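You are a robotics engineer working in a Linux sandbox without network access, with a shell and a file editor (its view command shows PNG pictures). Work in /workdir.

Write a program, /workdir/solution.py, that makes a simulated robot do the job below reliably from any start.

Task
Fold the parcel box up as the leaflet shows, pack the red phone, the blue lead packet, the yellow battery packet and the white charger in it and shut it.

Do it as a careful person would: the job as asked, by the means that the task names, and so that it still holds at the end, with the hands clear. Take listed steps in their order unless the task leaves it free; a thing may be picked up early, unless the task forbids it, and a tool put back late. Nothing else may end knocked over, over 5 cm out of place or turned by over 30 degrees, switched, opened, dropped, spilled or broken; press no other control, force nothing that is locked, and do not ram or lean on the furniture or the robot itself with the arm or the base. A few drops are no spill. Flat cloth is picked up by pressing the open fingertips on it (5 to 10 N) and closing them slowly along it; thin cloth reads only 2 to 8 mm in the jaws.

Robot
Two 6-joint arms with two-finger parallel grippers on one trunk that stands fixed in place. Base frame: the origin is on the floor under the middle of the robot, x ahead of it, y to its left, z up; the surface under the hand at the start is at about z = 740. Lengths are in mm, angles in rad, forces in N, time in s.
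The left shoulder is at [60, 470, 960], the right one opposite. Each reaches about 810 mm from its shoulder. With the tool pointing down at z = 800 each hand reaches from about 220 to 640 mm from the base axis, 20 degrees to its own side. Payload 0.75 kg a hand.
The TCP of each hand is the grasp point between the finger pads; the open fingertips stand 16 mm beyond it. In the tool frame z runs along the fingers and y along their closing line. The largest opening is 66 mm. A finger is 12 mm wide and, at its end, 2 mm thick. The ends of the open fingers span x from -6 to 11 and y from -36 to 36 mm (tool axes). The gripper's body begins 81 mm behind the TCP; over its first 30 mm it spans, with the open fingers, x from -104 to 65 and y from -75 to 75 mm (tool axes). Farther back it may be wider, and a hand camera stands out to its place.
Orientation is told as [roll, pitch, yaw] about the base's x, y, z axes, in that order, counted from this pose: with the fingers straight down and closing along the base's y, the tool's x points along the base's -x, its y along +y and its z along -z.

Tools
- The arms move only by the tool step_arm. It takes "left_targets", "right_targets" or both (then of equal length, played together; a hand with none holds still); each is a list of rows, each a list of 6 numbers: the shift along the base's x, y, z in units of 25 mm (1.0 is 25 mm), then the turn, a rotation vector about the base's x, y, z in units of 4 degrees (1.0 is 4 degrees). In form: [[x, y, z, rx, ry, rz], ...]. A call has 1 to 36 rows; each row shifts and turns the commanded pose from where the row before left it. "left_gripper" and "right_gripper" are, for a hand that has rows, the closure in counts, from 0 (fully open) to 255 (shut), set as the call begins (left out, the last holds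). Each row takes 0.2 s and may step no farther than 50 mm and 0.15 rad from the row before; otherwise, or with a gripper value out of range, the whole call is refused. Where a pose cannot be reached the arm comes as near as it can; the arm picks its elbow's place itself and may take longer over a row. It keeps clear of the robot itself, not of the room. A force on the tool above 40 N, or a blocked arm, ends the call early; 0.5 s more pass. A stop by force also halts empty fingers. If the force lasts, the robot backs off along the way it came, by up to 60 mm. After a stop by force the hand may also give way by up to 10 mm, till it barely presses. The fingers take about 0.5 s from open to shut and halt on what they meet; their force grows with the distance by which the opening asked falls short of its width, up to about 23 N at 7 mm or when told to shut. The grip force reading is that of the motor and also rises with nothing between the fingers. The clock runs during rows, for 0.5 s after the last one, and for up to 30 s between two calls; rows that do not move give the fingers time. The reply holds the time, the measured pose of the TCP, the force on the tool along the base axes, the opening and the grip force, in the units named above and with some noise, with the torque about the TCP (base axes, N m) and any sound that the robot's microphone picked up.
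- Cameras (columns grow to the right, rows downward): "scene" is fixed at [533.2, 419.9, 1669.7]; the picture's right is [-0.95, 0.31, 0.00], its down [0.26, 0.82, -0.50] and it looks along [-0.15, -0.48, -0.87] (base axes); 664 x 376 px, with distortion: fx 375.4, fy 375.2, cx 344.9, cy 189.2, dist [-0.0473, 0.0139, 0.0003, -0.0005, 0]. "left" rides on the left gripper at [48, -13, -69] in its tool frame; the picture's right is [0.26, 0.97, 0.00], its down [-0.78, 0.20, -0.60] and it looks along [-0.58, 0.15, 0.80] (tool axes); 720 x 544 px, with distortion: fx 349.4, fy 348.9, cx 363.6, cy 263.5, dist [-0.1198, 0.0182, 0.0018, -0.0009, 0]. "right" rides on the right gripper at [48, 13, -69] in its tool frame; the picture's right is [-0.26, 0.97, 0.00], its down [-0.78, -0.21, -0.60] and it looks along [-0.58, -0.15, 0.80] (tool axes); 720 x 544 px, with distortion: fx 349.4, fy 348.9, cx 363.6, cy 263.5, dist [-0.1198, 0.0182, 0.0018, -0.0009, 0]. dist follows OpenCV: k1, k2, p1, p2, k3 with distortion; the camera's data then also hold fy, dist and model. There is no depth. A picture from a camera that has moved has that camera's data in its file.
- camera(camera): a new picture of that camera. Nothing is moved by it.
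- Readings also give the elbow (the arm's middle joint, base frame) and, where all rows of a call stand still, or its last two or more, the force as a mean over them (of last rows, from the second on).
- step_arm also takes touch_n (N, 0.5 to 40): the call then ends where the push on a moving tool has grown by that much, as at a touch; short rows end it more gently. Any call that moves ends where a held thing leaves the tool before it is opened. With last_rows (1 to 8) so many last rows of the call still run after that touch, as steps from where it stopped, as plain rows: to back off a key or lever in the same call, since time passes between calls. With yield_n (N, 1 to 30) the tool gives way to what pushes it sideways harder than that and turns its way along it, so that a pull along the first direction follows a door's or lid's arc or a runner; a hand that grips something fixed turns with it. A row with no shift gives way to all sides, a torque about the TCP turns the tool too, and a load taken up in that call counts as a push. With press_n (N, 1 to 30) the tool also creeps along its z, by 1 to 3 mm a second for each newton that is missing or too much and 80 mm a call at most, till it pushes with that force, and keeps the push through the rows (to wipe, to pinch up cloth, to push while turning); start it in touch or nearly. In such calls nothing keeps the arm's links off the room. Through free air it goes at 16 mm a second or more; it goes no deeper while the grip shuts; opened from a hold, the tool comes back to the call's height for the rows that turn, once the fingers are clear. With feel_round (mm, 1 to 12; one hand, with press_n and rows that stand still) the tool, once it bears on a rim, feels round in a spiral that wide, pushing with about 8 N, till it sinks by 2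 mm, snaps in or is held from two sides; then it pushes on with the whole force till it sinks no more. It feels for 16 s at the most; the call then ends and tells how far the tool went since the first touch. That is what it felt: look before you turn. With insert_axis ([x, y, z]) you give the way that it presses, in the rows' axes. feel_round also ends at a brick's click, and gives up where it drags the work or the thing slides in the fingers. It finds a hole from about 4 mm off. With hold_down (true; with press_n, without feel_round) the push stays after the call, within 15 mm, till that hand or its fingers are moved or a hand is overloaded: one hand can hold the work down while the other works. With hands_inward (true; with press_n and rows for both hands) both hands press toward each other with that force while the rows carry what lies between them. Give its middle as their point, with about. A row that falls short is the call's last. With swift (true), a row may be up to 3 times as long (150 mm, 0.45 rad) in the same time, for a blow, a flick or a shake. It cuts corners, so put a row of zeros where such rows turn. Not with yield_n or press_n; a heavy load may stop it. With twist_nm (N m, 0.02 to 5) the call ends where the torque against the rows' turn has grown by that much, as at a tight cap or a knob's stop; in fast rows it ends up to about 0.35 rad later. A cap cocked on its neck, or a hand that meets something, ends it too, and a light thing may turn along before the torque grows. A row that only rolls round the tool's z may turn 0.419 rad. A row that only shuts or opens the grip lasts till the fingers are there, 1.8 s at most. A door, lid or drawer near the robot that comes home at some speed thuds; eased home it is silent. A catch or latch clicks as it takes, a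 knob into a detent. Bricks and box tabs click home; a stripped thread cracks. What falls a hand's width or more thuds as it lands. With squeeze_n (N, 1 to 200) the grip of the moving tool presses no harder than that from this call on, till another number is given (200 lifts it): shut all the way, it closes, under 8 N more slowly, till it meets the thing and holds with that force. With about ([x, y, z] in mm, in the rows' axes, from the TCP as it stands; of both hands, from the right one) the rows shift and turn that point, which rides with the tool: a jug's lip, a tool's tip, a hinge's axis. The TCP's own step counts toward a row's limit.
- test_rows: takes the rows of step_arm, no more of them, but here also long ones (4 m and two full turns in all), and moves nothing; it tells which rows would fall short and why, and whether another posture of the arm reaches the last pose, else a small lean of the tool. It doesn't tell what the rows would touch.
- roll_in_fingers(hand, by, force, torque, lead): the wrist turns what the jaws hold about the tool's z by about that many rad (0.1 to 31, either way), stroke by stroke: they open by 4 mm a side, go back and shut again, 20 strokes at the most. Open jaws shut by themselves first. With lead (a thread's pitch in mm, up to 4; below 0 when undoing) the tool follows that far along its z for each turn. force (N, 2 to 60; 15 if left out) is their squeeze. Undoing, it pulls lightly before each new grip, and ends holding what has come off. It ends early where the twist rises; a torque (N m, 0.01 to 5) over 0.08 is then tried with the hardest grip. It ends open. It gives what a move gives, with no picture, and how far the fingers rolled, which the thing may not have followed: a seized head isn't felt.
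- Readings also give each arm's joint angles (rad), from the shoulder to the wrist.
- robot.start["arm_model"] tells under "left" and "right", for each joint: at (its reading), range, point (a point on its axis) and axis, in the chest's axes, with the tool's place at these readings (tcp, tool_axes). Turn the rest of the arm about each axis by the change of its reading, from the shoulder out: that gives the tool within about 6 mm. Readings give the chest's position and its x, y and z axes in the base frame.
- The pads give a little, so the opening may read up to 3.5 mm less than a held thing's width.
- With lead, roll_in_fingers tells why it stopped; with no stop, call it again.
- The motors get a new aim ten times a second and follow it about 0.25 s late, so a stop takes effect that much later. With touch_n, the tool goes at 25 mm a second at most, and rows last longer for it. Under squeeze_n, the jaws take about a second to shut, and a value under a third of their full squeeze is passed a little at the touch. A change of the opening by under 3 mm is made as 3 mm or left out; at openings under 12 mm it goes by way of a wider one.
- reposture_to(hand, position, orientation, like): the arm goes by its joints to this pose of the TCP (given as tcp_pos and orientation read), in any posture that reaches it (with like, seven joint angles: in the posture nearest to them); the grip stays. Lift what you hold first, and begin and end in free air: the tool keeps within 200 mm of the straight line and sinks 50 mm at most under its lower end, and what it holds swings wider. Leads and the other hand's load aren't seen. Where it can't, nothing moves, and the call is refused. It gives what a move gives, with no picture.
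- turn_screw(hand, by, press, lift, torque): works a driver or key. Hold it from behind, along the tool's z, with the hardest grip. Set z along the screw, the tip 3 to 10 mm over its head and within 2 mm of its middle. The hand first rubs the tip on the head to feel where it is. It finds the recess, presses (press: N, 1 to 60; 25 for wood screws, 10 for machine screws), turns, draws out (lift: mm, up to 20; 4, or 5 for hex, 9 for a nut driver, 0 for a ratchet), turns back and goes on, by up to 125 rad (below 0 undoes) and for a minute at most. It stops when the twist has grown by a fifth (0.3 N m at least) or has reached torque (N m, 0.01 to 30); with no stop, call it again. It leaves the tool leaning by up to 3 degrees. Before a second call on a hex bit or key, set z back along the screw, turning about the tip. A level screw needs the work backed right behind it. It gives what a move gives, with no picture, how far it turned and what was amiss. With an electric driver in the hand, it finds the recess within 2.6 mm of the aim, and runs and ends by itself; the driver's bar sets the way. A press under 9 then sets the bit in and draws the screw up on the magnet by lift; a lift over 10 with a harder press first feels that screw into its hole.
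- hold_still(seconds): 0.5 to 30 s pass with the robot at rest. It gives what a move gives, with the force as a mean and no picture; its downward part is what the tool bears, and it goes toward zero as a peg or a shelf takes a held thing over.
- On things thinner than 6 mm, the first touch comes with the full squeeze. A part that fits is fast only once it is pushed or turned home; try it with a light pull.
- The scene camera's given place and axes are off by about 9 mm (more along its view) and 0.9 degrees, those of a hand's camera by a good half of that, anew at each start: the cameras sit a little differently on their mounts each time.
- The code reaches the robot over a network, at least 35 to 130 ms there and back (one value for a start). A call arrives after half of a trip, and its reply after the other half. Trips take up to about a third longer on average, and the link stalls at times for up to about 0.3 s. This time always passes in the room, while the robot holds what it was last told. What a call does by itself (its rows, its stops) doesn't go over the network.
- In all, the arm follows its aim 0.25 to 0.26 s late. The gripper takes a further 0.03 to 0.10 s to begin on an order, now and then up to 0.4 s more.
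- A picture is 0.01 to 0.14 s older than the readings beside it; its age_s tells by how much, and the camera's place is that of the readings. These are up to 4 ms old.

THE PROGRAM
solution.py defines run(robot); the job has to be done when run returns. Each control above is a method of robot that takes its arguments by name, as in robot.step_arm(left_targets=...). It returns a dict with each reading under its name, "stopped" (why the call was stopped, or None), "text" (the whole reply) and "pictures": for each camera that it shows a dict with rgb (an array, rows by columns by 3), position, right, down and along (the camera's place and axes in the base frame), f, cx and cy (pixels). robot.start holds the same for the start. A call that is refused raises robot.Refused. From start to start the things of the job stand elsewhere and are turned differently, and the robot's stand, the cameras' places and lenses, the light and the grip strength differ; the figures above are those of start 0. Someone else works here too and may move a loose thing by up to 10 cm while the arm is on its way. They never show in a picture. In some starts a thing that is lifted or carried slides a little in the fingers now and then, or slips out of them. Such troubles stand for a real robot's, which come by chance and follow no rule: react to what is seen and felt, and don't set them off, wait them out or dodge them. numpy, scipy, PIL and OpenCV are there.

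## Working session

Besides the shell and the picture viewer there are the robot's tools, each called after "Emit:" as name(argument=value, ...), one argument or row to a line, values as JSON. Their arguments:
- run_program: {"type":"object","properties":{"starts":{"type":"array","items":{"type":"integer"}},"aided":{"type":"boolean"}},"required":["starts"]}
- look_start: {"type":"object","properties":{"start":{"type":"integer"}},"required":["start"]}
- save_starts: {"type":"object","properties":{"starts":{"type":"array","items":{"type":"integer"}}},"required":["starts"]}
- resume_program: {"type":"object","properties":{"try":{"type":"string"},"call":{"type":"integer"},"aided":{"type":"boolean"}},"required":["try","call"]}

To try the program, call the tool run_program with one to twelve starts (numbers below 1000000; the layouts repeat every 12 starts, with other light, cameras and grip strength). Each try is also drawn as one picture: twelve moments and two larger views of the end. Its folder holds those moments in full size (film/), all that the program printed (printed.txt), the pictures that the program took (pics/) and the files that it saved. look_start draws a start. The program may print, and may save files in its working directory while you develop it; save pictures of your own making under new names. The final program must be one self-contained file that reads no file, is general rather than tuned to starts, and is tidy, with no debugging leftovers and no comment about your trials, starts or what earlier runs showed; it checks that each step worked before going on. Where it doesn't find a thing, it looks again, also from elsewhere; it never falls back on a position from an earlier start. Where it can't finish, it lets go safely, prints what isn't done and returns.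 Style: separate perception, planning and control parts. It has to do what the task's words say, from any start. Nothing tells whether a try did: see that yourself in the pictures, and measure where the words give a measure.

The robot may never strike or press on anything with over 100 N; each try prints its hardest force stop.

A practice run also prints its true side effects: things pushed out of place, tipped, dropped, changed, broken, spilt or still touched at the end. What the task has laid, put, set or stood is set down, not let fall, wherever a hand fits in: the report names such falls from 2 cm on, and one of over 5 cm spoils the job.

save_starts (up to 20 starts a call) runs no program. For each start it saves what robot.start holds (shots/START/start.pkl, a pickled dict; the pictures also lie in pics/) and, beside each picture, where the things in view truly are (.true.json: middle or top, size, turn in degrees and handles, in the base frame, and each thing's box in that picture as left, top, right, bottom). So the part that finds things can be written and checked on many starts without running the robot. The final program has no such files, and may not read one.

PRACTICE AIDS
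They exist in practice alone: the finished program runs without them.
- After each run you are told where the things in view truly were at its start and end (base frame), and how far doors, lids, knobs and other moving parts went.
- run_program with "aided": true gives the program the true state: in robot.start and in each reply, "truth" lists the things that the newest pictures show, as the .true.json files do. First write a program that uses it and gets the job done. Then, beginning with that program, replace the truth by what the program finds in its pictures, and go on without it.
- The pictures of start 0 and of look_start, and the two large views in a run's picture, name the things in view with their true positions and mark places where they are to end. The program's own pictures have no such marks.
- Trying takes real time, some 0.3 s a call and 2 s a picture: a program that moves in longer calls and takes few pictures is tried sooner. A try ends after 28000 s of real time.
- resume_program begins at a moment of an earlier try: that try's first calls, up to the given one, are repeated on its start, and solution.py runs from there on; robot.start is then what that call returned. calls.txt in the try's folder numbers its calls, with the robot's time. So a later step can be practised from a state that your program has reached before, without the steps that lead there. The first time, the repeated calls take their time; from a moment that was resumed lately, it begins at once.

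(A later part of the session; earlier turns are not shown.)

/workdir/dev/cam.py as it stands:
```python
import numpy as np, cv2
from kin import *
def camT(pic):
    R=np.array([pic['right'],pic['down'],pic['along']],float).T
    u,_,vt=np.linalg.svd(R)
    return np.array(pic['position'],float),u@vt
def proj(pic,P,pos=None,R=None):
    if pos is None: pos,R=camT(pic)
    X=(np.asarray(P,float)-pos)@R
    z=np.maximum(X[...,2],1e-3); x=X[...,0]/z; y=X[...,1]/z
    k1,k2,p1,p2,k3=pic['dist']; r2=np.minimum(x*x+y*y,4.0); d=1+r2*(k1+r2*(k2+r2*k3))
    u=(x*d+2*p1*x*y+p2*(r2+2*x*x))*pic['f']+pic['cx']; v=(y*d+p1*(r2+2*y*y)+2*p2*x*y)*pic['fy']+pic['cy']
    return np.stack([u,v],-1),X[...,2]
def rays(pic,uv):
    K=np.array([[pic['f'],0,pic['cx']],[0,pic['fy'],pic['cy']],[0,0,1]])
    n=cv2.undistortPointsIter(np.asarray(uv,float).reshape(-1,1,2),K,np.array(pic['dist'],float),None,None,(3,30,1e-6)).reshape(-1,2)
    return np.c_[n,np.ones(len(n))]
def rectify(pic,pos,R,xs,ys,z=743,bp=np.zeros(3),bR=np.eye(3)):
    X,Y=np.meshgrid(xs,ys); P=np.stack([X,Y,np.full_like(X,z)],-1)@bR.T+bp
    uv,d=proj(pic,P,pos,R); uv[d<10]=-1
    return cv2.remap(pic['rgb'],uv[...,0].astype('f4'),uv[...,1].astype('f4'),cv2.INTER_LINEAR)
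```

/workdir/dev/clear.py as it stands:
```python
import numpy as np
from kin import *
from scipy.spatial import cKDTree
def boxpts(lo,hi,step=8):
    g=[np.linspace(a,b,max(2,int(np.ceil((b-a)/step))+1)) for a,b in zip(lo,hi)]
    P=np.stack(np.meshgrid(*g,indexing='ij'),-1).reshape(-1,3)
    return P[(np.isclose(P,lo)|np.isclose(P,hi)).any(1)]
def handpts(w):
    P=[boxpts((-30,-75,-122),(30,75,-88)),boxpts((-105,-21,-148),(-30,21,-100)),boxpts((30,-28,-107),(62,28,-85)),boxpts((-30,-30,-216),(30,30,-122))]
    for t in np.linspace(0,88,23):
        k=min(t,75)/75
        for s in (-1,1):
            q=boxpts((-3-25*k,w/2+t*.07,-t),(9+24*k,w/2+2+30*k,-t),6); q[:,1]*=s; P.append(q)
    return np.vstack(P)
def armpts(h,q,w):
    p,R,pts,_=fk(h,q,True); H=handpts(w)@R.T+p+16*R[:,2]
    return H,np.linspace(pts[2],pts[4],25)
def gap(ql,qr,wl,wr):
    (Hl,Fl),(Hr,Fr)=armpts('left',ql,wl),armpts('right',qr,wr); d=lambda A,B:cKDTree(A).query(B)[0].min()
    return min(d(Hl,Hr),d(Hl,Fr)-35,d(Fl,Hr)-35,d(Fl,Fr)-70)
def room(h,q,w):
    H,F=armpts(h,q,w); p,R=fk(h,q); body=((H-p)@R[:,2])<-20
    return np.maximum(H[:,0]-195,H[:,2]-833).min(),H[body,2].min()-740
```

```bash
cd /workdir; cat dev/ctl.py
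```

```text
import numpy as np, pickle, os, re
from kin import *
from cam import *
import clear
np.set_printoptions(precision=1,suppress=True,linewidth=200)
TIP=16.
def grav(h,q):
    p,R,pts,axs=fk(h,q,True)
    m=[(1,(pts[1]+pts[2])/2,.8),(2,(pts[2]+pts[3])/2,.35),(3,(pts[3]+pts[4])/2,.4),(4,(pts[4]+pts[5])/2,.15),(5,p+R@[-10,0,-105],.65)]
    return np.array([sum(axs[j]@np.cross(c-pts[j],[0,0,-9.81e-3*w]) for k,c,w in m if k>=j) for j in range(6)])
BG=np.array([0,3.3,1.45,12,13,0])*1e-3
CJ=1/np.array([130,250,400,80,80,10.])
class Arm:
    bias=np.zeros(3)
    def __init__(s,h,r):
        s.h=h; s.off=np.zeros(6); s.mnt=np.zeros(6)
        s.read(r); s.qd=s.q.copy(); s.qe=s.q.copy(); s.F=np.zeros(6); s.dirn=np.zeros(6)
        s.x=np.r_[np.zeros(6),np.array([3.3,21,10,4.3,4.5,5.4])*1e-3]
        s.P=np.diag(np.r_[[5.]*3,[.015]*3,np.array([1,4,3,1.5,2,1.5])*1e-3]**2)
        s.cmd=fk(h,s.q-BG*grav(h,s.q))
    def read(s,r):
        p,R=pose(r,s.h); q0=qread(r,s.h); q=ik(s.h,p,R,q0)
        s.q=q0 if q is None or np.abs(q-q0).max()>.01 else q
        s.width=r[s.h+'_gripper_width']; s.force=np.array(r[s.h+'_ft_force'])
    def tip(s,q=None):
        p,R=fk(s.h,(s.q if q is None else q)+s.off); return p+TIP*R[:,2]+s.bias,R
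    def goal(s): return s.tip(s.qd)
    def solve(s,p,R,near=None):
        q=ik(s.h,np.asarray(p,float)-s.bias-TIP*R[:,2],R,(s.qd if near is None else near)+s.off)
        return None if q is None else q-s.off
    def rows(s,qs):
        out=[]
        for q in qs:
            s.qd=q[:6]; s.F=q[6:]; q=s.qd+CJ*(jac(s.h,s.qd).T@s.F)*1e-3
            s.dirn=np.clip(s.dirn+(q-s.qe)/0.003,-1,1); s.qe=q
            p,R=fk(s.h,q-BG*grav(s.h,q)+s.x[6:]*s.dirn)
            p=p-s.x[:3]; R=R@rm(-s.x[3:6])
            d=p-s.cmd[0]; w=rv(R@s.cmd[1].T); k=max(np.linalg.norm(d)/49,np.linalg.norm(w)/.147,1); d/=k; w/=k
            s.cmd=(s.cmd[0]+d,rm(w)@s.cmd[1])
            out.append([float(v) for v in np.r_[d/25,np.degrees(w)/4]])
        return out
    def resync(s):
        s.cmd=fk(s.h,s.q-BG*grav(s.h,s.q)); s.qd=s.q.copy(); s.qe=s.q.copy(); s.F=np.zeros(6); s.x[:6]=0; s.P[:6]=0; s.P[:,:6]=0; s.P[:6,:6]=np.diag(np.r_[[5.]*3,[.015]*3]**2)
    def learn(s):
        pc,Rc=s.cmd[0]+s.x[:3],s.cmd[1]@rm(s.x[3:6]); qc=ik(s.h,pc,Rc,s.q)
        if qc is None: return
        e=s.q-(qc+BG*grav(s.h,s.q)-s.x[6:]*s.dirn)
        Ji=np.linalg.inv(jac(s.h,qc)); H=np.c_[Ji[:,:3],Ji[:,3:]@Rc,-np.diag(s.dirn)]
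        N=np.diag((np.array([1.3,3,4,3,3.5,3.5])*1e-3)**2+(s.x[6:]*(1-np.abs(s.dirn)))**2)
        K=s.P@H.T@np.linalg.inv(H@s.P@H.T+N); s.x=s.x+K@e; s.P=s.P-K@H@s.P
def lerp(a,b,n):
    w=rv(b[1]@a[1].T)
    return [(a[0]+(np.asarray(b[0])-a[0])*i/n,rm(w*i/n)@a[1]) for i in range(1,n+1)]
class Rig:
    def __init__(s,robot,resume=None):
        s.robot=robot; s.n=0; s.snap={}; s.pics=[]; s.st={}
        s.arm={h:Arm(h,robot.start) for h in('left','right')}
        s.r=robot.start
        if resume:
            s.snap={k:v for k,v in pickle.load(open(f'/workdir/runs/{resume[0]}/snap.pkl','rb')).items() if k<=resume[1]}
            s.n=resume[1]; s.arm,s.st=pickle.loads(s.snap[s.n])
            for a in s.arm.values(): a.F=np.r_[a.F,0,0,0][:6]
    def done(s):
        s.n+=1; s.snap[s.n]=pickle.dumps((s.arm,s.st))
    def save(s):
        pickle.dump(s.snap,open('snap.pkl','wb')); pickle.dump(s.pics,open('pics.pkl','wb'))
    def play(s,qs,grip={},free=(),**kw):
        n=max(len(v) for v in qs.values())
        qs={h:list(v)+[v[-1]]*(n-len(v)) for h,v in qs.items()}
        Q={h:[q[:6]+a.off for q in qs[h]] if h in qs else [a.qd+a.off]*n for h,a in s.arm.items()}; ws={h:max(a.width,66*(1-grip[h]/255) if h in grip else 0) for h,a in s.arm.items()}
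        ks=sorted({*range(0,n,3),n-1}); gp=min(clear.gap(Q['left'][k],Q['right'][k],ws['left'],ws['right']) for k in ks); rm_=np.min([clear.room(h,Q[h][k],ws[h]) for h in qs for k in ks],0)
        if gp<12 or rm_[0]<8 or rm_[1]<0: print(f'  !{s.n+1} gap {gp:.0f} deck {rm_[0]:.0f} table {rm_[1]:.0f}')
        i=0; again=0
        while i<n:
            keep={h:np.r_[a.qd,a.F] for h,a in s.arm.items()}
            a={h+'_targets':s.arm[h].rows(v[i:i+36]) for h,v in qs.items()}
            a.update({h+'_gripper':int(g) for h,g in grip.items()})
            s.r=r=s.robot.step_arm(**a,**kw)
            for h in s.arm: s.arm[h].read(r)
            if r['stopped'] and 'measured one' in r['stopped']:
                for h in s.arm: s.arm[h].resync(); print('   resync',h,s.arm[h].force)
            if i+36>=n and not r['stopped']:
                for h in free: s.arm[h].learn()
            s.done()
            extra=[l for l in r['text'].split('\n') if not l.startswith(('left','right','chest','time','truth','stop'))]
            if r['stopped'] or extra: print('  #%d'%s.n,r['stopped'],extra)
            if r['stopped']:
                if 'left the tool' not in r['stopped'] or again>2: break
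                again+=1; i+=int(re.search(r'row (\d+)',r['stopped']).group(1))-1
                for h in s.arm: qs.setdefault(h,[keep[h]]*n)
            else: i+=36
        return r
    def qpath(s,h,poses,step=8,turn=4):
        a=s.arm[h]; cur=a.goal(); q=a.qd; F0=a.F; out=[]
        for b in poses:
            F=np.zeros(6) if len(b)<3 else np.r_[b[2],0,0,0][:6]; b=(np.asarray(b[0],float),b[1])
            n=int(np.ceil(max(np.linalg.norm((F-F0)[:3])/5,np.linalg.norm(b[0]-cur[0])/step,np.degrees(np.linalg.norm(rv(b[1]@cur[1].T)))/turn,1e-3)))
            for i,(p,R) in enumerate(lerp(cur,b,n)):
                q=a.solve(p,R,q)
                if not ok(q,.02): raise RuntimeError(f'unreachable {h} {p} {q}')
                out.append(np.r_[q,F0+(F-F0)*(i+1)/n])
            cur=b; F0=F
        return out
    def line(s,h,poses,step=8,turn=4,grip=None,free=False,**kw):
        return s.play({h:s.qpath(h,poses,step,turn)},{} if grip is None else {h:grip},[h] if free else [],**kw)
    def jpath(s,h,p,R):
        a=s.arm[h]; q=a.solve(p,R)
        if not ok(q,.02): raise RuntimeError(f'unreachable {h} {p} {q}')
        p0,Ra=a.goal()
        n=int(max(np.abs(q-a.qd).max()/.1,np.linalg.norm(p-p0)/28,np.linalg.norm(rv(R@Ra.T))/.095))+1
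        return [np.r_[a.qd+(q-a.qd)*i/n,np.zeros(6)] for i in range(1,n+1)]
    def go(s,h,p,R,grip=None):
        return s.play({h:s.jpath(h,np.array(p,float),R)},{} if grip is None else {h:grip},[h])
    def look(s,c,tag=''):
        r=s.robot.camera(camera=c); s.done(); pic=r['pictures'][c]
        s.truth={t['name'].replace('parcel box ',''):t for t in r.get('truth',[])}
        s.pics.append(dict(c=c,pic=pic,tag=f'{s.n} {tag}',q={h:a.q.copy() for h,a in s.arm.items()},tip={h:a.tip() for h,a in s.arm.items()},width={h:a.width for h,a in s.arm.items()},truth=s.truth))
        return pic
    def say(s,tag,h,truth=True):
        a=s.arm[h]; p,R=a.tip(); g=a.goal()
        t={x['name'].replace('parcel box ',''):x for x in s.r.get('truth',[])}
        b=t.get('parcel box',{})
        print(f'#{s.n}',tag,h[0],p,'err',p-g[0],'F',a.force,'w',a.width,'g',s.r[h+'_grasp_force'],*((b.get('centre'),b.get('yaw'),b.get('tilt'),' '.join(f"{''.join(w[0] for w in k.split()) if ' ' in k else k}={v['now']:.0f}" for k,v in sorted(t.items()) if abs(v.get('now',0))>1.5)) if truth else ()))
def tool(az,tilt,spin=0):
    """fingers lean by tilt from straight down toward azimuth az; spin 0: camera on the trailing (lower) side, closing line level"""
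    return Rz(az)@Ry(-tilt)@Rz(spin)@R0
def cal7(g):
    g.arm['right'].off=np.array([-7.3,-.7,-4.3,68.5,-27.2,-70.8])*1e-3; g.arm['right'].mnt=np.array([3,.1,-6.9,-.0066,-.0021,-.0064])
    g.arm['left'].off=np.array([18.7,4.7,-.2,-70.3,12.6,-15.2])*1e-3; g.arm['left'].mnt=np.array([-4,6,6.3,.0019,-.0018,-.004])
CAMP={'right':np.array([47.9,12.9,-69.6]),'left':np.array([47.2,-12.8,-69.8])}
def truecam(e,mnt,off):
    h=e['c']; p,R=fk(h,e['q'][h]); cp,cR=camT(e['pic']); mp=R.T@(cp-p); mR=R.T@cR
    p,R=fk(h,e['q'][h]+off)
    return p+R@(mp+mnt[:3]),R@rm(mnt[3:])@mR
def at(p,R,pt=(0,0,0),F=(0,0,0)): return (np.asarray(p,float)-R@np.asarray(pt,float),R,np.r_[F,np.cross(R@(np.asarray(pt,float)+[0,0,TIP]),F)])
def boxpose(g,c='scene'):
    g.look(c); b=g.truth['parcel box']; g.st['bp']=np.array(b['centre'][:2]+[740.]); g.st['yaw']=b['yaw']
def B(g,x,y,z): return g.st['bp']+Rz(g.st['yaw'])@np.array([x,y,z],float)
def T(g,az,tilt,spin=0): return tool(az+g.st['yaw'],tilt,spin)

def low(R,w=66):
    """lowest fingertip corner (tool frame)"""
    c=np.array([[x,y*(w/2+e),0] for x in (-3,9) for y in (-1,1) for e in (0,2)]); z=c@R[2]
    return c[z<z.min()+.3].mean(0)
def V(g,x,y,z): return Rz(g.st['yaw'])@np.array([x,y,z],float)
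def press(g,h,p,R,F=12,w=66,grip=0):
    pt=low(R,w); pt[1]*=abs(R[2,1])>.02
    g.go(h,*at(p+[0,0,70],R,pt)[:2],grip=grip)
    g.line(h,[at(p+[0,0,8],R,pt)],step=12,free=True)
    g.line(h,[at(p,R,pt),at(p,R,pt,(0,0,-F))],step=4)
def rise(g,h,dz=70,**k):
    p,R=g.arm[h].goal(); g.line(h,[(p,R),(p+[0,0,dz],R)],step=15,free=True,**k)
def drag(g,h,C,yaw,F=12):
    p,R=g.arm[h].goal(); M=Rz(yaw-g.st['yaw']); C=np.array([*C,740.]); n=8; w=rv(M); ps=[]
    for i in range(1,n+1):
        Mi=rm(w*i/n); ps.append([g.st['bp']+(C-g.st['bp'])*i/n+Mi@(p-g.st['bp']),Mi@R])
    d=ps[-1][0]-p; d=d/max(np.linalg.norm(d),15)*.35*F
    g.line(h,[(a,b,d+[0,0,-F]) for a,b in ps]+[(*ps[-1],(0,0,-F))])
    g.st['bp']=C; g.st['yaw']=yaw
def setF(g,h,F):
    p,R=g.arm[h].goal(); return g.qpath(h,[(p,R,F)])

def sync(g):
    t={x['name'].replace('parcel box ',''):x for x in g.r.get('truth',[])}
    if 'parcel box' in t: b=t['parcel box']; g.st['bp']=np.array(b['centre'][:2]+[740.]); g.st['yaw']=b['yaw']
    else: print('no truth')
def W(g,p,R,pt=(0,0,0),F=(0,0,0)):
    M=Rz(g.st['yaw']); return at(g.st['bp']+M@np.asarray(p,float),M@R,pt,M@np.asarray(F,float))
def count(w): return int(np.clip(255*(1-w/66),0,255))
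def hand(az,roll,flip,lean=0):
    """closing line toward azimuth az; roll>0 moves the wrist against az; flip=+1: camera looks to the left of az"""
    return Rz(az)@Ry(-roll)@tool(90*flip,lean)
def fold(g,h,H,az,L,flip,rounds,tag='',z=2.6):
    n=Rz(az)@np.array([1.,0,0]); H=np.array([*H,z])
    def PB(ro,w,F,d,dz=0):
        R=hand(az,ro,flip); return W(g,H-n*(d+1)+[0,0,dz],R,(3,-np.sign(R[:,1]@n)*(w/2+1),0),(0,0,-F))
    a=g.arm[h]
    for i,(d,sq,ro,wend,hold) in enumerate(rounds):
        if i==0:
            g.go(h,*PB(-2,66,0,d,70)[:2],grip=0); g.line(h,[PB(-2,66,0,d,8)],free=True,step=12)
            g.line(h,[PB(-2,66,0,d),PB(-2,66,20,d)],step=3)
            w=L+d; g.line(h,[PB(-2,w,22,d)]*4,grip=count(w-11),squeeze_n=sq); g.say(tag+' shut',h); print('d',a.width+1.7-L)
            w=a.width+1; g.line(h,[PB(ro,w,22,d)],turn=4)
        else:
            sync(g)
            g.line(h,[PB(0,66,0,d,2),PB(0,66,0,d),PB(0,66,18,d)],step=4); g.say(tag+' down',h)
            g.line(h,[PB(r,w,18,d) for r,w in zip(np.linspace(0,ro,13)[[0,0,0,1,2,3,4,5,6,7,8,9,10,11,12]],np.interp(range(15),[0,3,8,14],[66,60,(54+wend)/2+3,wend]))]+[PB(ro,wend,18,d)]*int(hold*5),grip=count(wend-12),squeeze_n=sq)
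            w=a.width
        g.say(tag+' top',h)
        if i and 0: g.look(h)
        g.line(h,[PB(ro*.8,min(w+25,66),0,d,1),PB(ro*.6,66,0,d,2),PB(0,66,0,d,4)],grip=0,turn=7,step=20); g.say(tag+' rel',h)
    g.line(h,[PB(0,66,0,d,80)],step=15,free=True)

def hold(g,h,xy,az,lean=33,F=22,w=66,z=2.6):
    R=tool(az,lean); pt=(9 if lean>3 else 3,0,0); P=lambda dz,F=0:W(g,[*xy,z+dz],R,pt,(0,0,-F))
    g.go(h,*P(75)[:2],grip=count(w)); g.line(h,[P(8)],step=12,free=True); g.line(h,[P(0),P(0,F)],step=4)
def lift(g,h,H,az,L,flip,tag='',z=2.6,ro=27,sq=16,wait=3,d=None):
    n=Rz(az)@np.array([1.,0,0]); H=np.array([*H,z]); a=g.arm[h]
    if d is None: d=min((66-L)/2,7)
    def PB(ro,w,F,dz=0):
        R=hand(az,ro,flip); return W(g,H-n*(d+1)+[0,0,dz],R,(3,-np.sign(R[:,1]@n)*(w/2+1),0),(0,0,-F))
    g.go(h,*PB(-2,66,0,75)[:2],grip=0); g.line(h,[PB(-2,66,0,8)],free=True,step=12)
    g.line(h,[PB(-2,66,0),PB(-2,66,20)],step=3); g.say(tag+' land',h)
    w=L+d; g.line(h,[PB(-2,w,22)]*4,grip=count(w-11),squeeze_n=sq); g.say(tag+' shut',h); print('d %.1f'%(a.width+1.7-L))
    w=a.width+1; g.line(h,[PB(ro,w,22)]*int(1+wait*5),turn=4); g.say(tag+' top',h)
    g.line(h,[PB(ro*.7,w,8),PB(ro*.4,w,4)],turn=5)
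    g.line(h,[PB(ro*.2,66,0,3),PB(0,66,0,8)],grip=0,turn=5); g.say(tag+' rel',h)
def sweep(g,h,H,az,L,flip,th0,th1,wait,tag='',lean=0,r=40,F=0,first=True):
    n=Rz(az)@np.array([1.,0,0]); H=np.array([*H,1.3]); R=hand(az,-2,flip,lean); pt=(9 if lean>3 else -3 if lean<-3 else 3,np.sign(R[:,1]@n)*33,0)
    P=lambda u,z,F=(0,0,0):W(g,H+n*u+[0,0,z],R,pt,F); c=lambda t:np.cos(np.radians(t)); s=lambda t:np.sin(np.radians(t))
    ps=[]
    for t in np.r_[np.arange(th0,th1,10),th1]:
        if t<=90: k=L-7; ps.append(P(k*c(t),max(k*s(t)-(k-r)*1.5,1)))
        else: ps.append(P(r*c(t)+1.3*s(t),r*s(t)-1.3*c(t)))
    g.line(h,[P(L*c(th0)+9,max(L*s(th0)-12,1)+8),P(L*c(th0)+9,max(L*s(th0)-12,1))],grip=0)
    g.line(h,ps,step=10); g.say(tag+' over',h)
    if F: g.line(h,[P(r*c(th1),r*s(th1)+1.3,(0,0,-F))]); g.say(tag+' press',h)
    p=g.arm[h].goal()
    g.line(h,[(*p,g.arm[h].F)]*int(wait*5+1))
    g.line(h,[P(r*c(t)+3*s(t),r*s(t)-3*c(t)) for t in np.arange(th1-20,85,-20)]+[P(18,r),P(25,L+20)],step=14,free=True); g.say(tag+' rest',h)
def park(g,h):
    s=1 if h=='left' else -1; p,R=g.arm[h].goal()
    if p[2]<850: g.line(h,[(np.r_[p[:2],850],R)],step=25)
    g.go(h,[400,200 if s>0 else -400,900],tool(-90*s,10))
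def ear(g,h,sx,sy,e0=-18,e1=115,wait=4,lean=30,r=42,z=9):
    R=tool(-90*sy,lean); pt=(-3,np.sign(R[0,1]*sx)*33,0)
    def P(e,o=1.3,z=z):
        c,s=np.cos(np.radians(e)),np.sin(np.radians(e))
        return W(g,[sx*(101.5-r*s+o*c),sy*(78.3+r*c+o*s),z+6],R,pt)
    g.go(h,*P(e0,14,80)[:2],grip=0); g.line(h,[P(e0,14)],step=12,free=True)
    g.line(h,[P(e) for e in np.linspace(e0,e1,10)]+[P(e1)]*int(wait*5),step=10); g.say(f'ear{sx}{sy} in',h)
    g.line(h,[P(90),P(50,6),P(50,10,80)],step=15,free=True); g.say(f'ear{sx}{sy} rest',h)
cs=lambda t:(np.cos(np.radians(t)),np.sin(np.radians(t)))
def strip(g,h,flip=-1,x=0,y0=-81.7,az=-90,L=114.5,top=88,wait=4,push=14):
    n=Rz(az)@np.array([1.,0,0]); H=np.array([x,y0,1.3]); R=hand(az,-10,flip); pt=(3,np.sign(R[:,1]@n)*33,0)
    P=lambda u,z,Fu=0,Fz=0:W(g,H+n*u+[0,0,z],hand(az,np.interp(u,[20,90],[-22,-10]),flip),pt,n*Fu+[0,0,Fz])
    g.go(h,*P(L+9,75)[:2],grip=0); g.line(h,[P(L+9,7)],step=12,free=True)
    g.line(h,[P(L+9,-1.3),P(L+9,-1.3,0,-6),P(L,-1.3,-push,-6)],step=3); g.say('push',h)
    ps=[]
    for t in (2,5,10,15,20):
        c,s=cs(t); f=np.interp(t,[2,20],[push*.8,7]); ps.append(P(L*c,L*s-1.3,-f*c,3-f*s))
    g.line(h,ps,step=5); g.say('20',h); ps=[]
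    for t in np.r_[30:top:10,top]:
        c,s=cs(t); ps.append(P(L*c,L*s-np.interp(t,[20,60],[2,18]),np.interp(t,[20,60,80],[-6,-2,0])))
    g.line(h,ps+[ps[-1]]*int(wait*5),step=10); g.say('top',h)
    g.line(h,[P(50,L*.8),P(L*.85,L*.7),P(L*.85,L+5)],step=15,free=True); g.say('rest',h)
def roll(g,h,flip=-1,lean=22,x=0):
    az=-90; n=Rz(az)@np.array([1.,0,0]); H=np.array([x,-81.7,1.3])
    def P(u,z,ro,y,F=0):
        R=hand(az,ro,flip,lean); return W(g,H+n*u+[0,0,z],R,(6,np.sign(R[:,1]@n)*y,0),n*F)
    g.line(h,[P(100,118,-18,-35),P(100,62,-18,-35)],step=15,free=True,grip=0)
    g.line(h,[P(95*cs(t)[0],95*cs(t)[1],-18,-35) for t in (45,60,75,90)],step=10); g.say('wall',h)
    for fs in ((15,30,45),(60,75,90),(100,)):
        g.line(h,[P(-40*cs(f)[1],55+40*cs(f)[0],-18,-34,0) for f in fs],step=8); g.say(f'f{fs[-1]}',h)
    g.look('right')
    for w,z,ro in ((42,34,-18),(34,27,-10),(24,23,-5),(14,21,0)):
        g.line(h,[P(0,z,ro,w/2)]*3,grip=count(w),squeeze_n=200); g.say(f'w{w}',h)
        if w==42: rise(g,'right',70); g.line('right',[W(g,[0,110,90],tool(-90,25))],step=20)
    g.line(h,[P(-1,20,0,5)]*8,grip=255); g.say('shut',h); g.look('right')
    g.line(h,[P(-3.3,20,0,0)]*3,grip=count(30)); g.line(h,[P(-3.3,85,0,0)],step=15,free=True); g.say('rest',h)

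def inbox(g,h,pt):
    p,R=g.arm[h].tip(); return Rz(-g.st['yaw'])@(p+R@np.array(pt,float)-g.st['bp'])
def sweep(g,h,H,az,L,flip,th0,th1,wait,tag='',lean=0,r=42):
    n=Rz(az)@np.array([1.,0,0]); H=np.array([*H,1.3]); R=hand(az,-2,flip,lean); pt=(9 if lean>3 else -3 if lean<-3 else 3,np.sign(R[:,1]@n)*33,0)
    P=lambda u,z,F=(0,0,0):W(g,H+n*u+[0,0,z],R,pt,F); c=lambda t:np.cos(np.radians(t)); s=lambda t:np.sin(np.radians(t))
    ps=[]
    for t in np.r_[np.arange(th0,th1,10),th1]:
        if t<=90: k=L-7; ps.append(P(k*c(t),max(k*s(t)-(k-r)*1.5,1)))
        else: ps.append(P(r*c(t)+1.3*s(t),r*s(t)-1.3*c(t)))
    g.line(h,[P(L*c(th0)+9,max(L*s(th0)-12,1)+8),P(L*c(th0)+9,max(L*s(th0)-12,1))],grip=0)
    g.line(h,ps,step=10); F=np.zeros(2); t=th1; T=np.array([r*c(t)+1.3*s(t),r*s(t)-1.3*c(t)]); held=0
    for i in range(14):
        b=inbox(g,h,pt)-H; m=np.array([b@n,b[2]]); th=np.degrees(np.arctan2(m[1],m[0])+np.arcsin(1.3/np.linalg.norm(m)))%360
        if i==0 or held>=wait/1.5-1: g.say(f'{tag} th {th:.0f} r {np.linalg.norm(m):.0f} F {F}',h)
        if abs(th-th1)>2: F+=.6*(T-m); F*=min(1,22/np.linalg.norm(F))
        else: held+=1
        if held>=wait/1.5: break
        g.line(h,[P(*T,n*F[0]+[0,0,F[1]])]*5)
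    g.line(h,[P(*T)]+[P(r*c(t)+3*s(t),r*s(t)-3*c(t)) for t in np.arange(th1-20,105,-20)]+[P(-8,r),P(-8,L+8),P(15,L+25)],step=14,free=True); g.say(tag+' rest',h)
def ear(g,h,sx,sy,e0=-28,lean=30,r=42,z=15,wend=20,wait=6):
    R=tool(-90*sy,lean); sg=np.sign(R[0,1]*sx)
    Q=lambda u,v,y,z=z:W(g,[sx*(101.5-u),sy*(78.3-v),z],R,(-3,sg*y,0))
    def P(e,o=1.3,z=z):
        c,s=cs(e); return Q(r*s-o*c,-r*c-o*s,33,z)
    g.go(h,*P(e0,12,85)[:2],grip=0); g.line(h,[P(e0,12)],step=12,free=True)
    g.line(h,[P(e) for e in np.linspace(e0,108,9)]+[P(108)]*6,step=10); g.say(f'ear{sx}{sy} in',h)
    g.line(h,[Q(40,-66,33),Q(30,-66,-33),Q(30,0,-33),Q(30,30,-33)],step=12); g.say('pass2',h)
    g.line(h,[Q(wend/2-1.3,38,0)]*int(wait*5),grip=count(wend)); g.say('pinch',h)
    g.line(h,[Q(20,45,0),Q(-8,45,33,45),Q(4,45,33,45),Q(4,45,33,45),Q(-4,45,33,50),Q(-4,45,33,85)],grip=0,step=12,free=True); g.say('rest',h)

def front(g,h,flip=-1,x=0,skip=0):
    az=-90; n=Rz(az)@np.array([1.,0,0]); H=np.array([x,-81.7,1.3])
    if not skip: lift(g,h,(x,-136.7),az,59.5,flip,'inner',d=1,ro=25); sync(g)
    def P(u,z,ro,y,F=(0,0)):
        R=hand(az,ro,flip); return W(g,H+n*u+[0,0,z],R,(3,np.sign(R[:,1]@n)*y,0),n*F[0]+[0,0,F[1]])
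    L=56; r=38; k=L-7
    g.line(h,[P(58+L+8,9,-2,33),P(58+L+8,1,-2,33)],grip=0)
    g.line(h,[P(58+L*cs(t)[0],L*cs(t)[1]-d,-2,33,(-F,0)) for t,d,F in ((10,8.7,5),(20,8.7,5),(35,9,4),(50,10,3))],step=6); g.say('sweep50',h)
    g.line(h,[P(58+L*cs(t)[0],L*cs(t)[1]-d,-2,33,(-F,0)) for t,d,F in ((65,15,2),(80,20,1),(90,22,0))],step=8); g.say('sweep',h)
    g.line(h,[P(58,33,0,0)]*7,grip=255,squeeze_n=200); g.say('pinch',h)
    def C(fw,ps,F=0): return P(57*cs(fw)[0]+33*cs(ps)[0],57*cs(fw)[1]+33*cs(ps)[1],ps-90,0,(-F*cs(fw)[1],F*cs(fw)[0]))
    g.line(h,[C(5,90,4),C(15,90,6),C(30,90,4)],step=5); g.say('30',h)
    g.line(h,[C(45,90,3),C(60,90,2),C(75,86,2)]+[C(90,84,2)]*20,step=8); g.say('up',h)
    g.line(h,[C(70,90),P(30,80,0,0)],step=10); g.line(h,[P(30,80,0,0),P(30,80,0,0),P(30,120,-5,0)],grip=0,step=15,free=True); g.say('let go',h)
def roll(g,h,flip=-1,lean=0,x=0):
    az=-90; n=Rz(az)@np.array([1.,0,0]); H=np.array([x,-81.7,1.3])
    def P(u,z,ro,y,F=0):
        R=hand(az,ro,flip,lean); return W(g,H+n*u+[0,0,z],R,(6,np.sign(R[:,1]@n)*y,0),n*F)
    C=lambda fw,ps,r=40:P(56*cs(fw)[0]+r*cs(ps)[0],56*cs(fw)[1]+r*cs(ps)[1],-18,-35)
    g.line(h,[P(65,135,-18,-35),P(65,82,-18,-35)],step=15,free=True,grip=0)
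    for cfg in (((52,90),(70,110)),((85,140),(88,165)),((88,190),)):
        g.line(h,[C(*c) for c in cfg],step=8); g.say(f'{cfg[-1]}',h)
    g.look('right'); p,R=g.arm['right'].goal(); g.line('right',[(p,R),W(g,[0,30,20],tool(-90,33)),W(g,[0,110,90],tool(-90,25))],step=20); g.say('alone',h)
    for w,z,ro in ((42,34,-18),(34,27,-10),(24,23,-5),(14,21,0)):
        g.line(h,[P(0,z,ro,w/2)]*3,grip=count(w),squeeze_n=200); g.say(f'w{w}',h)
    g.line(h,[P(-1,20,0,5)]*8,grip=255); g.say('shut',h); g.look('right')
    g.line(h,[P(-3.3,20,0,0)]*3,grip=count(30)); g.line(h,[P(-3.3,85,0,0)],step=15,free=True); g.say('rest',h)

def FP(g,x=0,flip=-1,lean=0):
    az=-90; n=Rz(az)@np.array([1.,0,0]); H=np.array([x,-81.7,1.3])
    def P(u,z,ro,y,F=(0,0)):
        R=hand(az,ro,flip,lean); return W(g,H+n*u+[0,0,z],R,(3,np.sign(R[:,1]@n)*y,0),n*F[0]+[0,0,F[1]])
    return P

def hold(g,h,xy,az,lean=33,F=22,w=66,z=2.6,spin=0):
    R=tool(az,lean,spin); pt=((-3 if spin else 9) if lean>3 else 3,0,0); P=lambda dz,F=0:W(g,[*xy,z+dz],R,pt,(0,0,-F))
    g.go(h,*P(75)[:2],grip=count(w)); g.line(h,[P(8)],step=12,free=True); g.line(h,[P(0),P(0,F)],step=4)
def BP(g,flip=1,x=0,lean=0):
    """poses in the lid's plane of motion: y,z in box frame; pad>0 = outer finger"""
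    n=np.array([0,1.,0])
    def P(y,z,ro,pad,F=(0,0)):
        R=hand(90,ro,flip,lean); return W(g,[x,y,z],R,(3,np.sign(R[:,1]@n)*pad,0),[0,F[0],F[1]])
    return P
def back(g,h,flip=1,lam=40):
    P=BP(g,flip); L=257.4; y0=81.6
    g.go(h,*P(y0+L+10,75,-10,33)[:2],grip=0); g.line(h,[P(y0+L+10,8,-10,33)],step=12,free=True)
    g.line(h,[P(y0+L+10,0,-10,33),P(y0+L+10,0,-10,33,(0,-6)),P(y0+L,0,-10,33,(-9,-6))],step=3); g.say('push',h)
    def E(t,f,d): c,s=cs(t); return P(y0+L*c,L*s-d,-10,33,(-f*c,2-f*s))
    g.line(h,[E(2,8,0),E(5,6,0),E(10,5,0),E(20,4,1)],step=6); g.say('20',h)
    g.line(h,[E(t,f,d) for t,f,d in ((30,3,4),(40,2,8),(50,1,12),(60,0,16))],step=12); g.say('60',h)
    g.line(h,[E(t,0,20) for t in (70,80,88)],step=12); g.say('88',h)
    def Q(l,w): c,s=cs(l); return P(y0-182*s+1.3*c,56.5+182*c,-10-l*.5,w/2)
    g.line(h,[Q(0,30)]*3,grip=count(30))
    for l in (15,30,lam): g.line(h,[Q(l-7,30),Q(l,30)],step=8); g.say(f'lid{l}',h)
    g.line(h,[Q(lam,30)]*15); g.line(h,[Q(20,30),Q(0,30)]+[P(y0+237*cs(t)[0],237*cs(t)[1],-10,15) for t in (80,70)]+[P(y0+290*cs(65)[0],290*cs(65)[1],-10,15)],step=14,free=True); g.say('rest',h)
def back(g,h,flip=1,lam=40):
    P=BP(g,flip); y0=81.6
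    g.line(h,[P(352,40,-20,33),P(352,14,-42,33)],step=12,turn=6); g.line(h,[P(350,4,-42,33)],step=5,free=True)
    def E(t,r,ro): c,s=cs(t); return P(y0+r*c,r*s+3,ro,33)
    g.line(h,[E(0,242,-42)],step=6); g.say('under',h)
    g.line(h,[E(5,241,-42),E(10,240,-42),E(20,238,-42)],step=8); g.say('20',h)
    g.line(h,[E(30,236,-40),E(40,234,-35),E(50,232,-30),E(60,232,-25)],step=12); g.say('60',h)
    g.line(h,[E(70,232,-20),E(80,232,-20),E(90,232,-20)],step=12); g.say('90',h)
    def Q(l,w): c,s=cs(l); return P(y0-177*s,56.5+177*c,-20-l*.3,w/2)
    g.line(h,[Q(0,34)]*3,grip=count(34))
    for l in (15,30,lam): g.line(h,[Q(l-7,34),Q(l,34)],step=8); g.say(f'lid{l}',h)
    g.line(h,[Q(lam,34)]*15); g.line(h,[Q(20,34),Q(0,34)]+[P(y0+232*cs(t)[0],232*cs(t)[1],-20,17) for t in (80,70)]+[P(y0+300*cs(65)[0],300*cs(65)[1],-10,17)],step=14,free=True); g.say('rest',h)
def tow(g,h,C,yaw,lean=15):
    """pinch the front wall and pull the box to C"""
    P=FP(g,lean=0); g.go(h,*P(-3.3,120,0,0)[:2],grip=count(50)); g.line(h,[P(-3.3,70,0,0)],step=12,free=True); g.line(h,[P(-3.3,35,0,0)],step=8,free=True)
    g.line(h,[P(-3.3,35,0,0)]*5,grip=255,squeeze_n=200); g.say('pinched',h)
    g.st['bp']=np.array([*C,740.]); g.st['yaw']=yaw; P=FP(g)
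    g.line(h,[P(-3.3,35,0,0)],step=10); g.say('towed',h)
    g.line(h,[P(-3.3,35,0,0)]*3,grip=count(50)); g.line(h,[P(-3.3,110,0,0)],step=15,free=True); g.say('free',h)
def pack(g,h,it,xy,lean=14):
    a=g.arm[h]; c=np.array([*it['centre'][:2],740.]); w,l,ht=it['size']; zt=ht/2-2; best=None
    for az in (it['yaw']+90,it['yaw']-90):
        for sp in (0,180):
            R=tool(az,lean,sp); q=a.solve(c+[0,0,zt],R); q2=a.solve(*W(g,[*xy,zt],tool(90,lean,sp))[:2])
            if ok(q,.1) and ok(q2,.05):
                s=np.abs(q-q2)[3:].sum()+sp/90
                if best is None or s<best[0]: best=(s,R,sp)
    _,R,sp=best; pt=(3,0,0)
    g.go(h,*at(c+[0,0,130],R,pt)[:2],grip=0); g.line(h,[at(c+[0,0,40],R,pt)],step=14,free=True); g.line(h,[at(c+[0,0,zt],R,pt)],step=8)
    g.line(h,[at(c+[0,0,zt],R,pt)]*5,grip=255,squeeze_n=200); g.say('grip',h,False)
    g.line(h,[at(c+[0,0,110],R,pt)],step=12); Q=lambda z:W(g,[*xy,z+zt+2.6],tool(90,lean,sp),pt)
    g.go(h,*Q(100)[:2]); g.line(h,[Q(35)],step=12,free=True); g.line(h,[Q(-2)],step=5); g.say('down',h,False)
    g.line(h,[Q(-1)]*2,grip=count(w+6)); g.line(h,[Q(100)],step=12,free=True)
    for t in g.r['truth']:
        if t['name']==it['name']: print(t['name'],Rz(-g.st['yaw'])@(np.array(t['centre'])-g.st['bp']),t['yaw'],t['tilt'],'want',xy)
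def local(g,h,ymin=137):
    import flatfit
    a=g.arm[h]; pic=g.look(h,'local')
    if not pic: return
    sync(g); e=g.pics[-1]; pos,R=truecam(e,a.mnt,a.off); M=Rz(g.st['yaw']); p0,R0_=M.T@(pos-g.st['bp']),M.T@R
    S=flatfit.segs; flatfit.segs=lambda:np.array([s for s in S() if s[:,1].min()>ymin and not any(k*s[:,0].min()>97 and k*s[:,0].max()>97 for k in g.st.get('up',()))])
    p1,R1,d=flatfit.fit(pic,p0,R0_,flatfit.feats(pic),(50,30,20,12,8,5,4)); flatfit.segs=S
    t=M.T@(a.tip()[0]-a.bias-g.st['bp']); t1=p1+R1@R0_.T@(t-p0); a.bias=M@(t1-t)
    print('local',h,a.bias,'rot',np.degrees(M@rv(R1@R0_.T)),len(d['px']),'%.2f'%np.median(np.abs(d['px'])),np.sqrt(np.diag(d['cov']))[:3])
def over(g,h,H,az,L,flip,th0,th1,wait,tag=''):
    sweep(g,h,H,az,L,flip,th0,th1,wait,tag,r=L-11)
def boxpose(g,c='scene'):
    g.look(c); sync(g)
def lift(g,h,H,az,L,flip,tag='',z=2.6,ro=32,sq=18,wait=2,d=None):
    n=Rz(az)@np.array([1.,0,0]); H=np.array([*H,z]); a=g.arm[h]
    if d is None: d=min((66-L)/2,7)
    def PB(ro,w,F,dz=0,Fl=0):
        R=hand(az,ro,flip); return W(g,H-n*(d+1)+[0,0,dz],R,(3,-np.sign(R[:,1]@n)*(w/2+1),0),np.array([0,0,-F])-n*Fl)
    g.go(h,*PB(-2,66,0,75)[:2],grip=0); g.line(h,[PB(-2,66,0,8)],free=True,step=12)
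    g.line(h,[PB(-2,66,0),PB(-2,66,20)],step=3)
    w=L+d; g.line(h,[PB(-2,w,22,0,4)]*5,grip=count(w-20),squeeze_n=sq); g.say(tag+' shut',h)
    w=a.width+1; g.line(h,[PB(ro*.6,w-1,22,0,4)]+[PB(ro,w-3,22,0,4)]*int(1+wait*5),turn=4); g.say(tag+' top',h)
    g.line(h,[PB(ro*.7,w,8),PB(ro*.4,w,4)],turn=5,squeeze_n=6)
    g.line(h,[PB(ro*.2,66,0,3),PB(0,66,0,8)],grip=0,turn=5); g.say(tag+' rel',h)
def flapsweep(g,h,th0=19,th1=105,w=24):
    P=BP(g,1); L=48.5; y0=290.5
    E=lambda t,d,F=0:P(y0+L*cs(t)[0]+d*.47,1.3+L*cs(t)[1]-d,-25,w/2,(-F,0))
    g.go(h,*P(y0+L+14,90,-25,w/2)[:2],grip=count(w)); g.line(h,[P(y0+L+14,8,-25,w/2)],step=12,free=True)
    g.line(h,[E(th0,9,3),E(35,9,3),E(50,10,2)]+[P(y0+37*cs(t)[0]+1.3,1.3+37*cs(t)[1],-25,w/2,(-2,0)) for t in (65,80,95)+(th1,)*20],step=7); g.say('flap',h)
    g.line(h,[P(y0+25,38,-25,w/2),P(y0+45,30,-25,w/2),P(y0+80,30,-25,w/2)] if 0 else [P(y0+8,40,-25,w/2),P(y0+22,62,-25,w/2),P(y0+50,110,-25,w/2)],step=12,free=True); g.say('flap rest',h)
def lidpt(bw,lam,r,o=1.3):
    c,s=cs(bw); c2,s2=cs(bw+lam); return np.array([0,81.6+55.2*c+r*c2+o*s2,1.3+55.2*s+r*s2-o*c2])
def flappt(al,ph,l,o=1.3):
    c,s=cs(ph-al); return lidpt(90,90-al,153.7,0)+[0,-l*c-o*s,-l*s+o*c]
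```

```bash
cd /workdir; for r in 025 026 029 030 031 033 037 038 039 043 044 047; do echo "=== $r"; cat runs/${r}_start7/solution.py | tail -n +3; done
```

```text
=== 025
def run(robot):
    g=Rig(robot,('021_start7',26)); h='right'
    try:
        boxpose(g,'left')
        sweep(g,h,(-101.5,50),180,55.1,1,15,152,6,'far'); rise(g,h,30); park(g,h); rise(g,'left')
        hold(g,'left',(-15,-62),90); sync(g)
        lift(g,h,(101.5,55),0,55.1,1,'near'); sync(g)
        sweep(g,h,(101.5,55),0,55.1,1,15,152,6,'near'); g.look(h)
        rise(g,h,30); park(g,h); rise(g,'left'); hold(g,'left',(0,-55),90); sync(g); drag(g,'left',(390,-95),-180,22); sync(g)
        for sx in (1,-1): ear(g,h,sx,1)
        g.look(h); rise(g,'left'); park(g,'left'); hold(g,h,(0,72),-90,33); sync(g)
        for sx in (1,-1): ear(g,'left',sx,-1,lean=33)
        g.look('left'); g.look(h)
    finally: g.save()
=== 026
def run(robot):
    g=Rig(robot,('025_start7',105)); h='right'
    try:
        boxpose(g,'left'); rise(g,h,80); park(g,h); hold(g,'left',(0,-108),90,25); sync(g)
        ear(g,h,-1,1); rise(g,'left'); park(g,'left'); hold(g,h,(0,40),-90,33,w=6); sync(g)
        h='left'; strip(g,h); g.look('right'); sync(g); roll(g,h,lean=0); g.look(h)
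    finally: g.save()
=== 029
def run(robot):
    g=Rig(robot,('028_start7',141)); h='left'
    try:
        boxpose(g,'left'); P=FP(g); r=34
        A=lambda t,F=(0,0),du=0:P(61.6+r*cs(t)[0]+du,r*cs(t)[1]+2,-5,11,F)
        g.line(h,[A(80)]*3,grip=count(22),squeeze_n=200); g.line(h,[A(105),A(120),A(135)],step=10); g.say('135',h)
        g.line(h,[A(150),A(165),A(177,(0,-4))],step=10); g.say('177',h)
        g.line(h,[A(177,(0,-16))]); g.say('press',h)
        g.line(h,[A(177,(-8,-16),-3)]); g.say('drag',h)
        g.line(h,[A(177,(-14,-16),-6)]*10); g.say('drag',h)
        g.line(h,[A(170),A(150),A(120),A(90),P(55,75,-5,11)],step=14,free=True); g.say('rest',h); g.look(h)
    finally: g.save()
=== 030
def run(robot):
    g=Rig(robot,('029_start7',150)); h='left'
    try:
        boxpose(g,'left'); rise(g,'right',15); hold(g,'right',(0,20),-90,33,w=12,F=25); P=FP(g)
        g.line(h,[P(58,75,0,0),P(58,36,0,0)],grip=0,free=True); g.line(h,[P(60,36,0,0)]*7,grip=255); g.say('pinch',h)
        def C(fw,ps,F=0):
            c,s=cs(fw); c2,s2=cs(fw+8); return P(55*c+6.6*c2+35*cs(ps)[0],55*s+6.6*s2+35*cs(ps)[1],ps-90,0,(-F*s,F*c))
        g.line(h,[C(5,90,4),C(15,90,7),C(30,90,5)],step=5); g.say('30',h)
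        g.line(h,[C(45,90,4),C(60,90,3),C(75,88,3)]+[C(85,86,3)]*15,step=8); g.say('up',h)
        g.line(h,[C(60,90),C(50,90)],step=10); g.line(h,[P(15,85,0,0),P(15,85,0,0),P(15,120,-5,0)],grip=0,step=15,free=True); g.say('let go',h)
        g.line(h,[P(70,110,-18,33)],step=15)
        rise(g,'right',15); hold(g,'right',(0,76),-90,33,w=12,F=22); sync(g); P=FP(g)
        g.line(h,[P(62,50,-28,33),P(62,30,-28,33)],step=15,free=True)
        g.line(h,[P(45,30,-28,33,(-3,0)),P(33,38,-28,33,(-3,0)),P(20,40,-25,33,(-3,0)),P(1,36,-20,33,(-4,0))],step=8); g.say('wall',h); g.look('right')
        for w,z,ro in ((46,36,-18),(42,30,-14),(36,25,-8),(28,22,-3),(20,20,0),(13,20,0)):
            g.line(h,[P(1.3,z,ro,w/2,(-4,0))]*3,grip=count(w)); g.say(f'w{w}',h)
        g.line(h,[P(1.3,20,0,5,(-2,0))]*8,grip=255); g.say('shut',h)
        g.line(h,[P(-3.3,20,0,0)]*3,grip=0); g.line(h,[P(-3.3,85,0,0)],step=15,free=True); g.say('rest',h); g.look(h)
    finally: g.save()
=== 031
def run(robot):
    g=Rig(robot,('030_start7',161)); h='left'
    try:
        boxpose(g,'left'); P=FP(g); g.line(h,[P(70,135,-18,-35)],step=15)
        rise(g,'right',15); hold(g,'right',(0,76),-90,33,w=12,F=22); sync(g); P=FP(g)
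        C=lambda fw,ps,r=40,F=(0,0):P(56*cs(fw)[0]+r*cs(ps)[0],56*cs(fw)[1]+r*cs(ps)[1],-18,-35,F)
        g.line(h,[P(65,135,-18,-35),P(65,80,-18,-35)],step=15,free=True,grip=0)
        for cfg in (((52,90),(70,110)),((85,140),(88,165)),((88,185),)):
            g.line(h,[C(*c) for c in cfg],step=8); g.say(f'{cfg[-1]}',h)
        for w,z,ro in ((55,37,-18),(45,37,-18),(41,28,-18),(35,24,-14),(27,22,-8),(18,20,-3),(12,20,0)):
            u=1.3+(w-45 if w>45 else 0)
            g.line(h,[P(u,z,ro,w/2,(-5,-3))]*3,grip=count(w),squeeze_n=200); g.say(f'w{w}',h)
            if w==41: g.look('right')
        g.line(h,[P(1.3,20,0,5,(-2,0))]*8,grip=255); g.say('shut',h)
        g.line(h,[P(-3.3,20,0,0)]*3,grip=0); g.line(h,[P(-3.3,85,0,0)],step=15,free=True); g.say('rest',h); g.look(h)
    finally: g.save()
=== 033
def run(robot):
    g=Rig(robot,('031_start7',181)); h='left'; r='right'
    try:
        boxpose(g,'left'); P=FP(g)
        g.line(h,[P(-1,23,0,4,(0,-8))]*3); g.say('pinch',h)
        rise(g,r,90); R=hand(180,26,1,0)
        Q=lambda dz,F=0:W(g,[88,-77,61+dz],R,(3,0,0),(0,0,-F))
        g.go(r,*W(g,[95,-10,120],R)[:2],grip=255); g.line(r,[Q(25),Q(8)],free=True); g.look(r)
        g.line(r,[Q(0),Q(-1,10)],step=4); g.say('10',r)
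        g.line(r,[Q(-2,20)]*3,step=4); g.say('20',r)
        for sq in (14,8):
            g.line(h,[P(-1,22,0,4,(0,-8))]*4,grip=255,squeeze_n=sq); g.say(f'sq{sq}',h)
        g.line(r,[Q(-3,26)]*3,step=4); g.say('26',r)
        g.line(h,[P(-3.3,22,0,0)]*3,grip=count(30)); g.say("open",h); rise(g,r,40); g.say('up',r); g.line(h,[P(-3.3,85,0,0)],step=15,free=True); g.say('rest',h); g.look(h)
    finally: g.save()
=== 037
def run(robot):
    g=Rig(robot,('034_start7',203)); h='left'; r='right'
    try:
        g.arm[r].bias=np.array([-2.,-9,0])
        boxpose(g,'left'); lift(g,r,(0,290.5),90,48.5,1,'flap',d=10,ro=32)
        back(g,r,lam=40); g.look('left')
    finally: g.save()
=== 038
IT=[({'name': 'blue lead packet', 'centre': [414.0, 263.0, 750.0], 'size': [42.0, 85.0, 20.0], 'yaw': 144.0},(-3,5)),
({'name': 'red phone', 'centre': [289.0, 369.0, 748.0], 'size': [49.0, 112.0, 17.0], 'yaw': -99.0},(52,5)),
({'name': 'yellow battery packet', 'centre': [570.0, 366.0, 748.0], 'size': [44.0, 66.0, 16.0], 'yaw': 21.0},(-55,37)),
({'name': 'white charger', 'centre': [302.0, 276.0, 752.0], 'size': [40.0, 52.0, 24.0], 'yaw': 53.0},(-55,-28))]
def run(robot):
    g=Rig(robot,('037_start7',224)); h='left'; r='right'
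    try:
        g.arm[r].bias=np.array([-3.,0,0])
        boxpose(g,'left'); g.go(r,[380,-400,1020],hand(-90,0,1)); rise(g,h,100)
        tow(g,h,(350,-20),180); sync(g)
        for it,xy in IT: pack(g,h,it,xy)
        g.look(h); tow(g,h,(405,100),180); g.look(h)
    finally: g.save()
=== 039
def run(robot):
    g=Rig(robot,('038_start7',283)); h='left'; r='right'
    try:
        boxpose(g,'left'); R=tool(90,33); Q=lambda y,z,F=0:W(g,[-8,y,z],R,(3,0,0),(0,0,-F))
        g.go(h,*Q(110,110)[:2],grip=0); g.line(h,[Q(128,72)],free=True)
        g.line(h,[Q(137,62),Q(157.5,36),Q(164,8),Q(164,5.6),Q(164,5.6,20)],step=6); g.say('flat',h)
        g.go(r,*W(g,[120,252,60],hand(0,-2,1))[:2],grip=0); local(g,r)
        lift(g,r,(98,255),0,47.5,1,'wing',d=10,ro=32); over(g,r,(98,255),0,47.5,1,17,170,6,'wing')
        g.look(r)
    finally: g.save()
=== 043
def run(robot):
    g=Rig(robot,('039_start7',287)); h='left'; r='right'
    try:
        g.look(r); g.arm[r].bias=np.array([-2.,-4,0]); g.st.update(bp=np.array([406.5,96,740]),yaw=180)
        lift(g,r,(98,253),0,47.5,1,'wing',d=11); over(g,r,(98,253),0,47.5,1,17,170,6,'wing')
        rise(g,r,40); rise(g,h,8); R=tool(90,33); Q=lambda y,z,F=0:W(g,[8,y,z],R,(3,0,0),(0,0,-F)); g.line(h,[Q(164,13),Q(164,5.6),Q(164,5.6,20)],step=6)
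        g.arm[r].bias=np.array([-4.,0,0])
        lift(g,r,(-98,253),180,47.5,-1,'wing2',d=11); over(g,r,(-98,253),180,47.5,-1,17,170,6,'wing2')
        g.look(r)
    finally: g.save()
=== 044
def run(robot):
    g=Rig(robot,('043_start7',322)); h='left'; r='right'
    try:
        boxpose(g,r); g.arm[r].bias=np.array([-3.,-4,0]); p,R=g.arm[r].goal(); g.line(r,[(p+[0,-110,50],R)],step=20)
        flapsweep(g,r); p,R=g.arm[r].goal(); g.line(r,[(p+[0,-50,60],R)],step=20)
        Q=lambda y,z:W(g,[8,y,z],tool(90,33),(3,0,0)); g.line(h,[Q(164,5.6),Q(157,38),Q(137,64),Q(100,120)],step=10); g.go(h,*W(g,[0,-130,130],tool(90,60))[:2],grip=count(30)); g.say('free',h); g.look(h)
        R=lambda l:tool(-90,l); g.go(r,*W(g,[0,340,130],R(68))[:2],grip=count(40)); g.line(r,[W(g,[0,320,45],R(68))],step=15,free=True); g.look(r)
        g.line(r,[W(g,[0,268,45],R(68))],step=10); g.say('under',r)
        for ps in (((15,8),(30,12),(45,15)),((60,17),(75,18),(90,20)),((90,30),(90,40)),((90,50),(90,58))):
            g.line(r,[W(g,lidpt(b,l,128),R(68 if b<90 else 68-(l-20)*.5),(-3 if b<60 else 3,0,0)) for b,l in ps],step=10); g.say(f'{ps[-1]}',r)
        g.look(h); g.look('scene')
    finally: g.save()
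=== 047
def run(robot):
    g=Rig(robot,('046_start7',347)); h='left'; r='right'
    try:
        g.st.update(bp=np.array([408,116,740.]),yaw=178); P=BP(g,1)
        RP=lambda al,bw=90,o=1.3:W(g,lidpt(bw,90-al,104,o),tool(-90,52),(9,0,0))
        LP=lambda al,ph,l=25,o=1.3:W(g,flappt(al,ph,l,o),tool(90,62),(-3,0,0))
        LQ=lambda y,z:W(g,[0,y,z],tool(90,62),(-3,0,0))
        g.line(r,[RP(45),RP(65),RP(65,70),RP(65,50),RP(65,40,30)],step=14); g.say('rel',r)
        S=lambda al,bw=90,rr=50,ro=-46,o=1.3:P(*lidpt(bw,90-al,rr,o)[1:],ro,-35)
        g.go(r,*S(60,45,70,-46,40)[:2],grip=0); g.look(r)
        g.line(r,[S(60,50,60,-46,10),S(60,70,55),S(60,90),S(45)],step=10); g.say('45',r)
        g.line(r,[S(30)]*4); g.say('30',r); g.say('',h,False)
        g.look(h); sync(g)
        g.line(h,[LQ(-125,45),LQ(-125,105),LP(30,58,25,14)],free=True,step=14); g.look(h)
        g.line(h,[LP(30,58),LP(29,80),LP(28,100),LP(27,112)],step=4); g.say('flap',h); g.say('',r,False)
        g.line(h,[LP(24,112,26),LP(20,112,26),LP(17,110,26),LP(14,106,22)],step=5); g.say('in',h)
        g.line(r,[S(20,90,50,-42),S(10,90,50,-38)]); g.say('10',r); g.look(h)
        g.line(h,[LQ(-70,72),LQ(-90,76),LQ(-140,95)]); g.say('off',h)
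        g.line(r,[S(0,90,50,-35),S(-4,90,50,-35)]+[S(-8,90,50,-35)]*15,step=5); g.say('shut',r)
        rise(g,r,90); g.say('free',r); robot.hold_still(seconds=10); g.done(); g.look(h); g.say('end',r); g.look('scene')
    finally: g.save()
```

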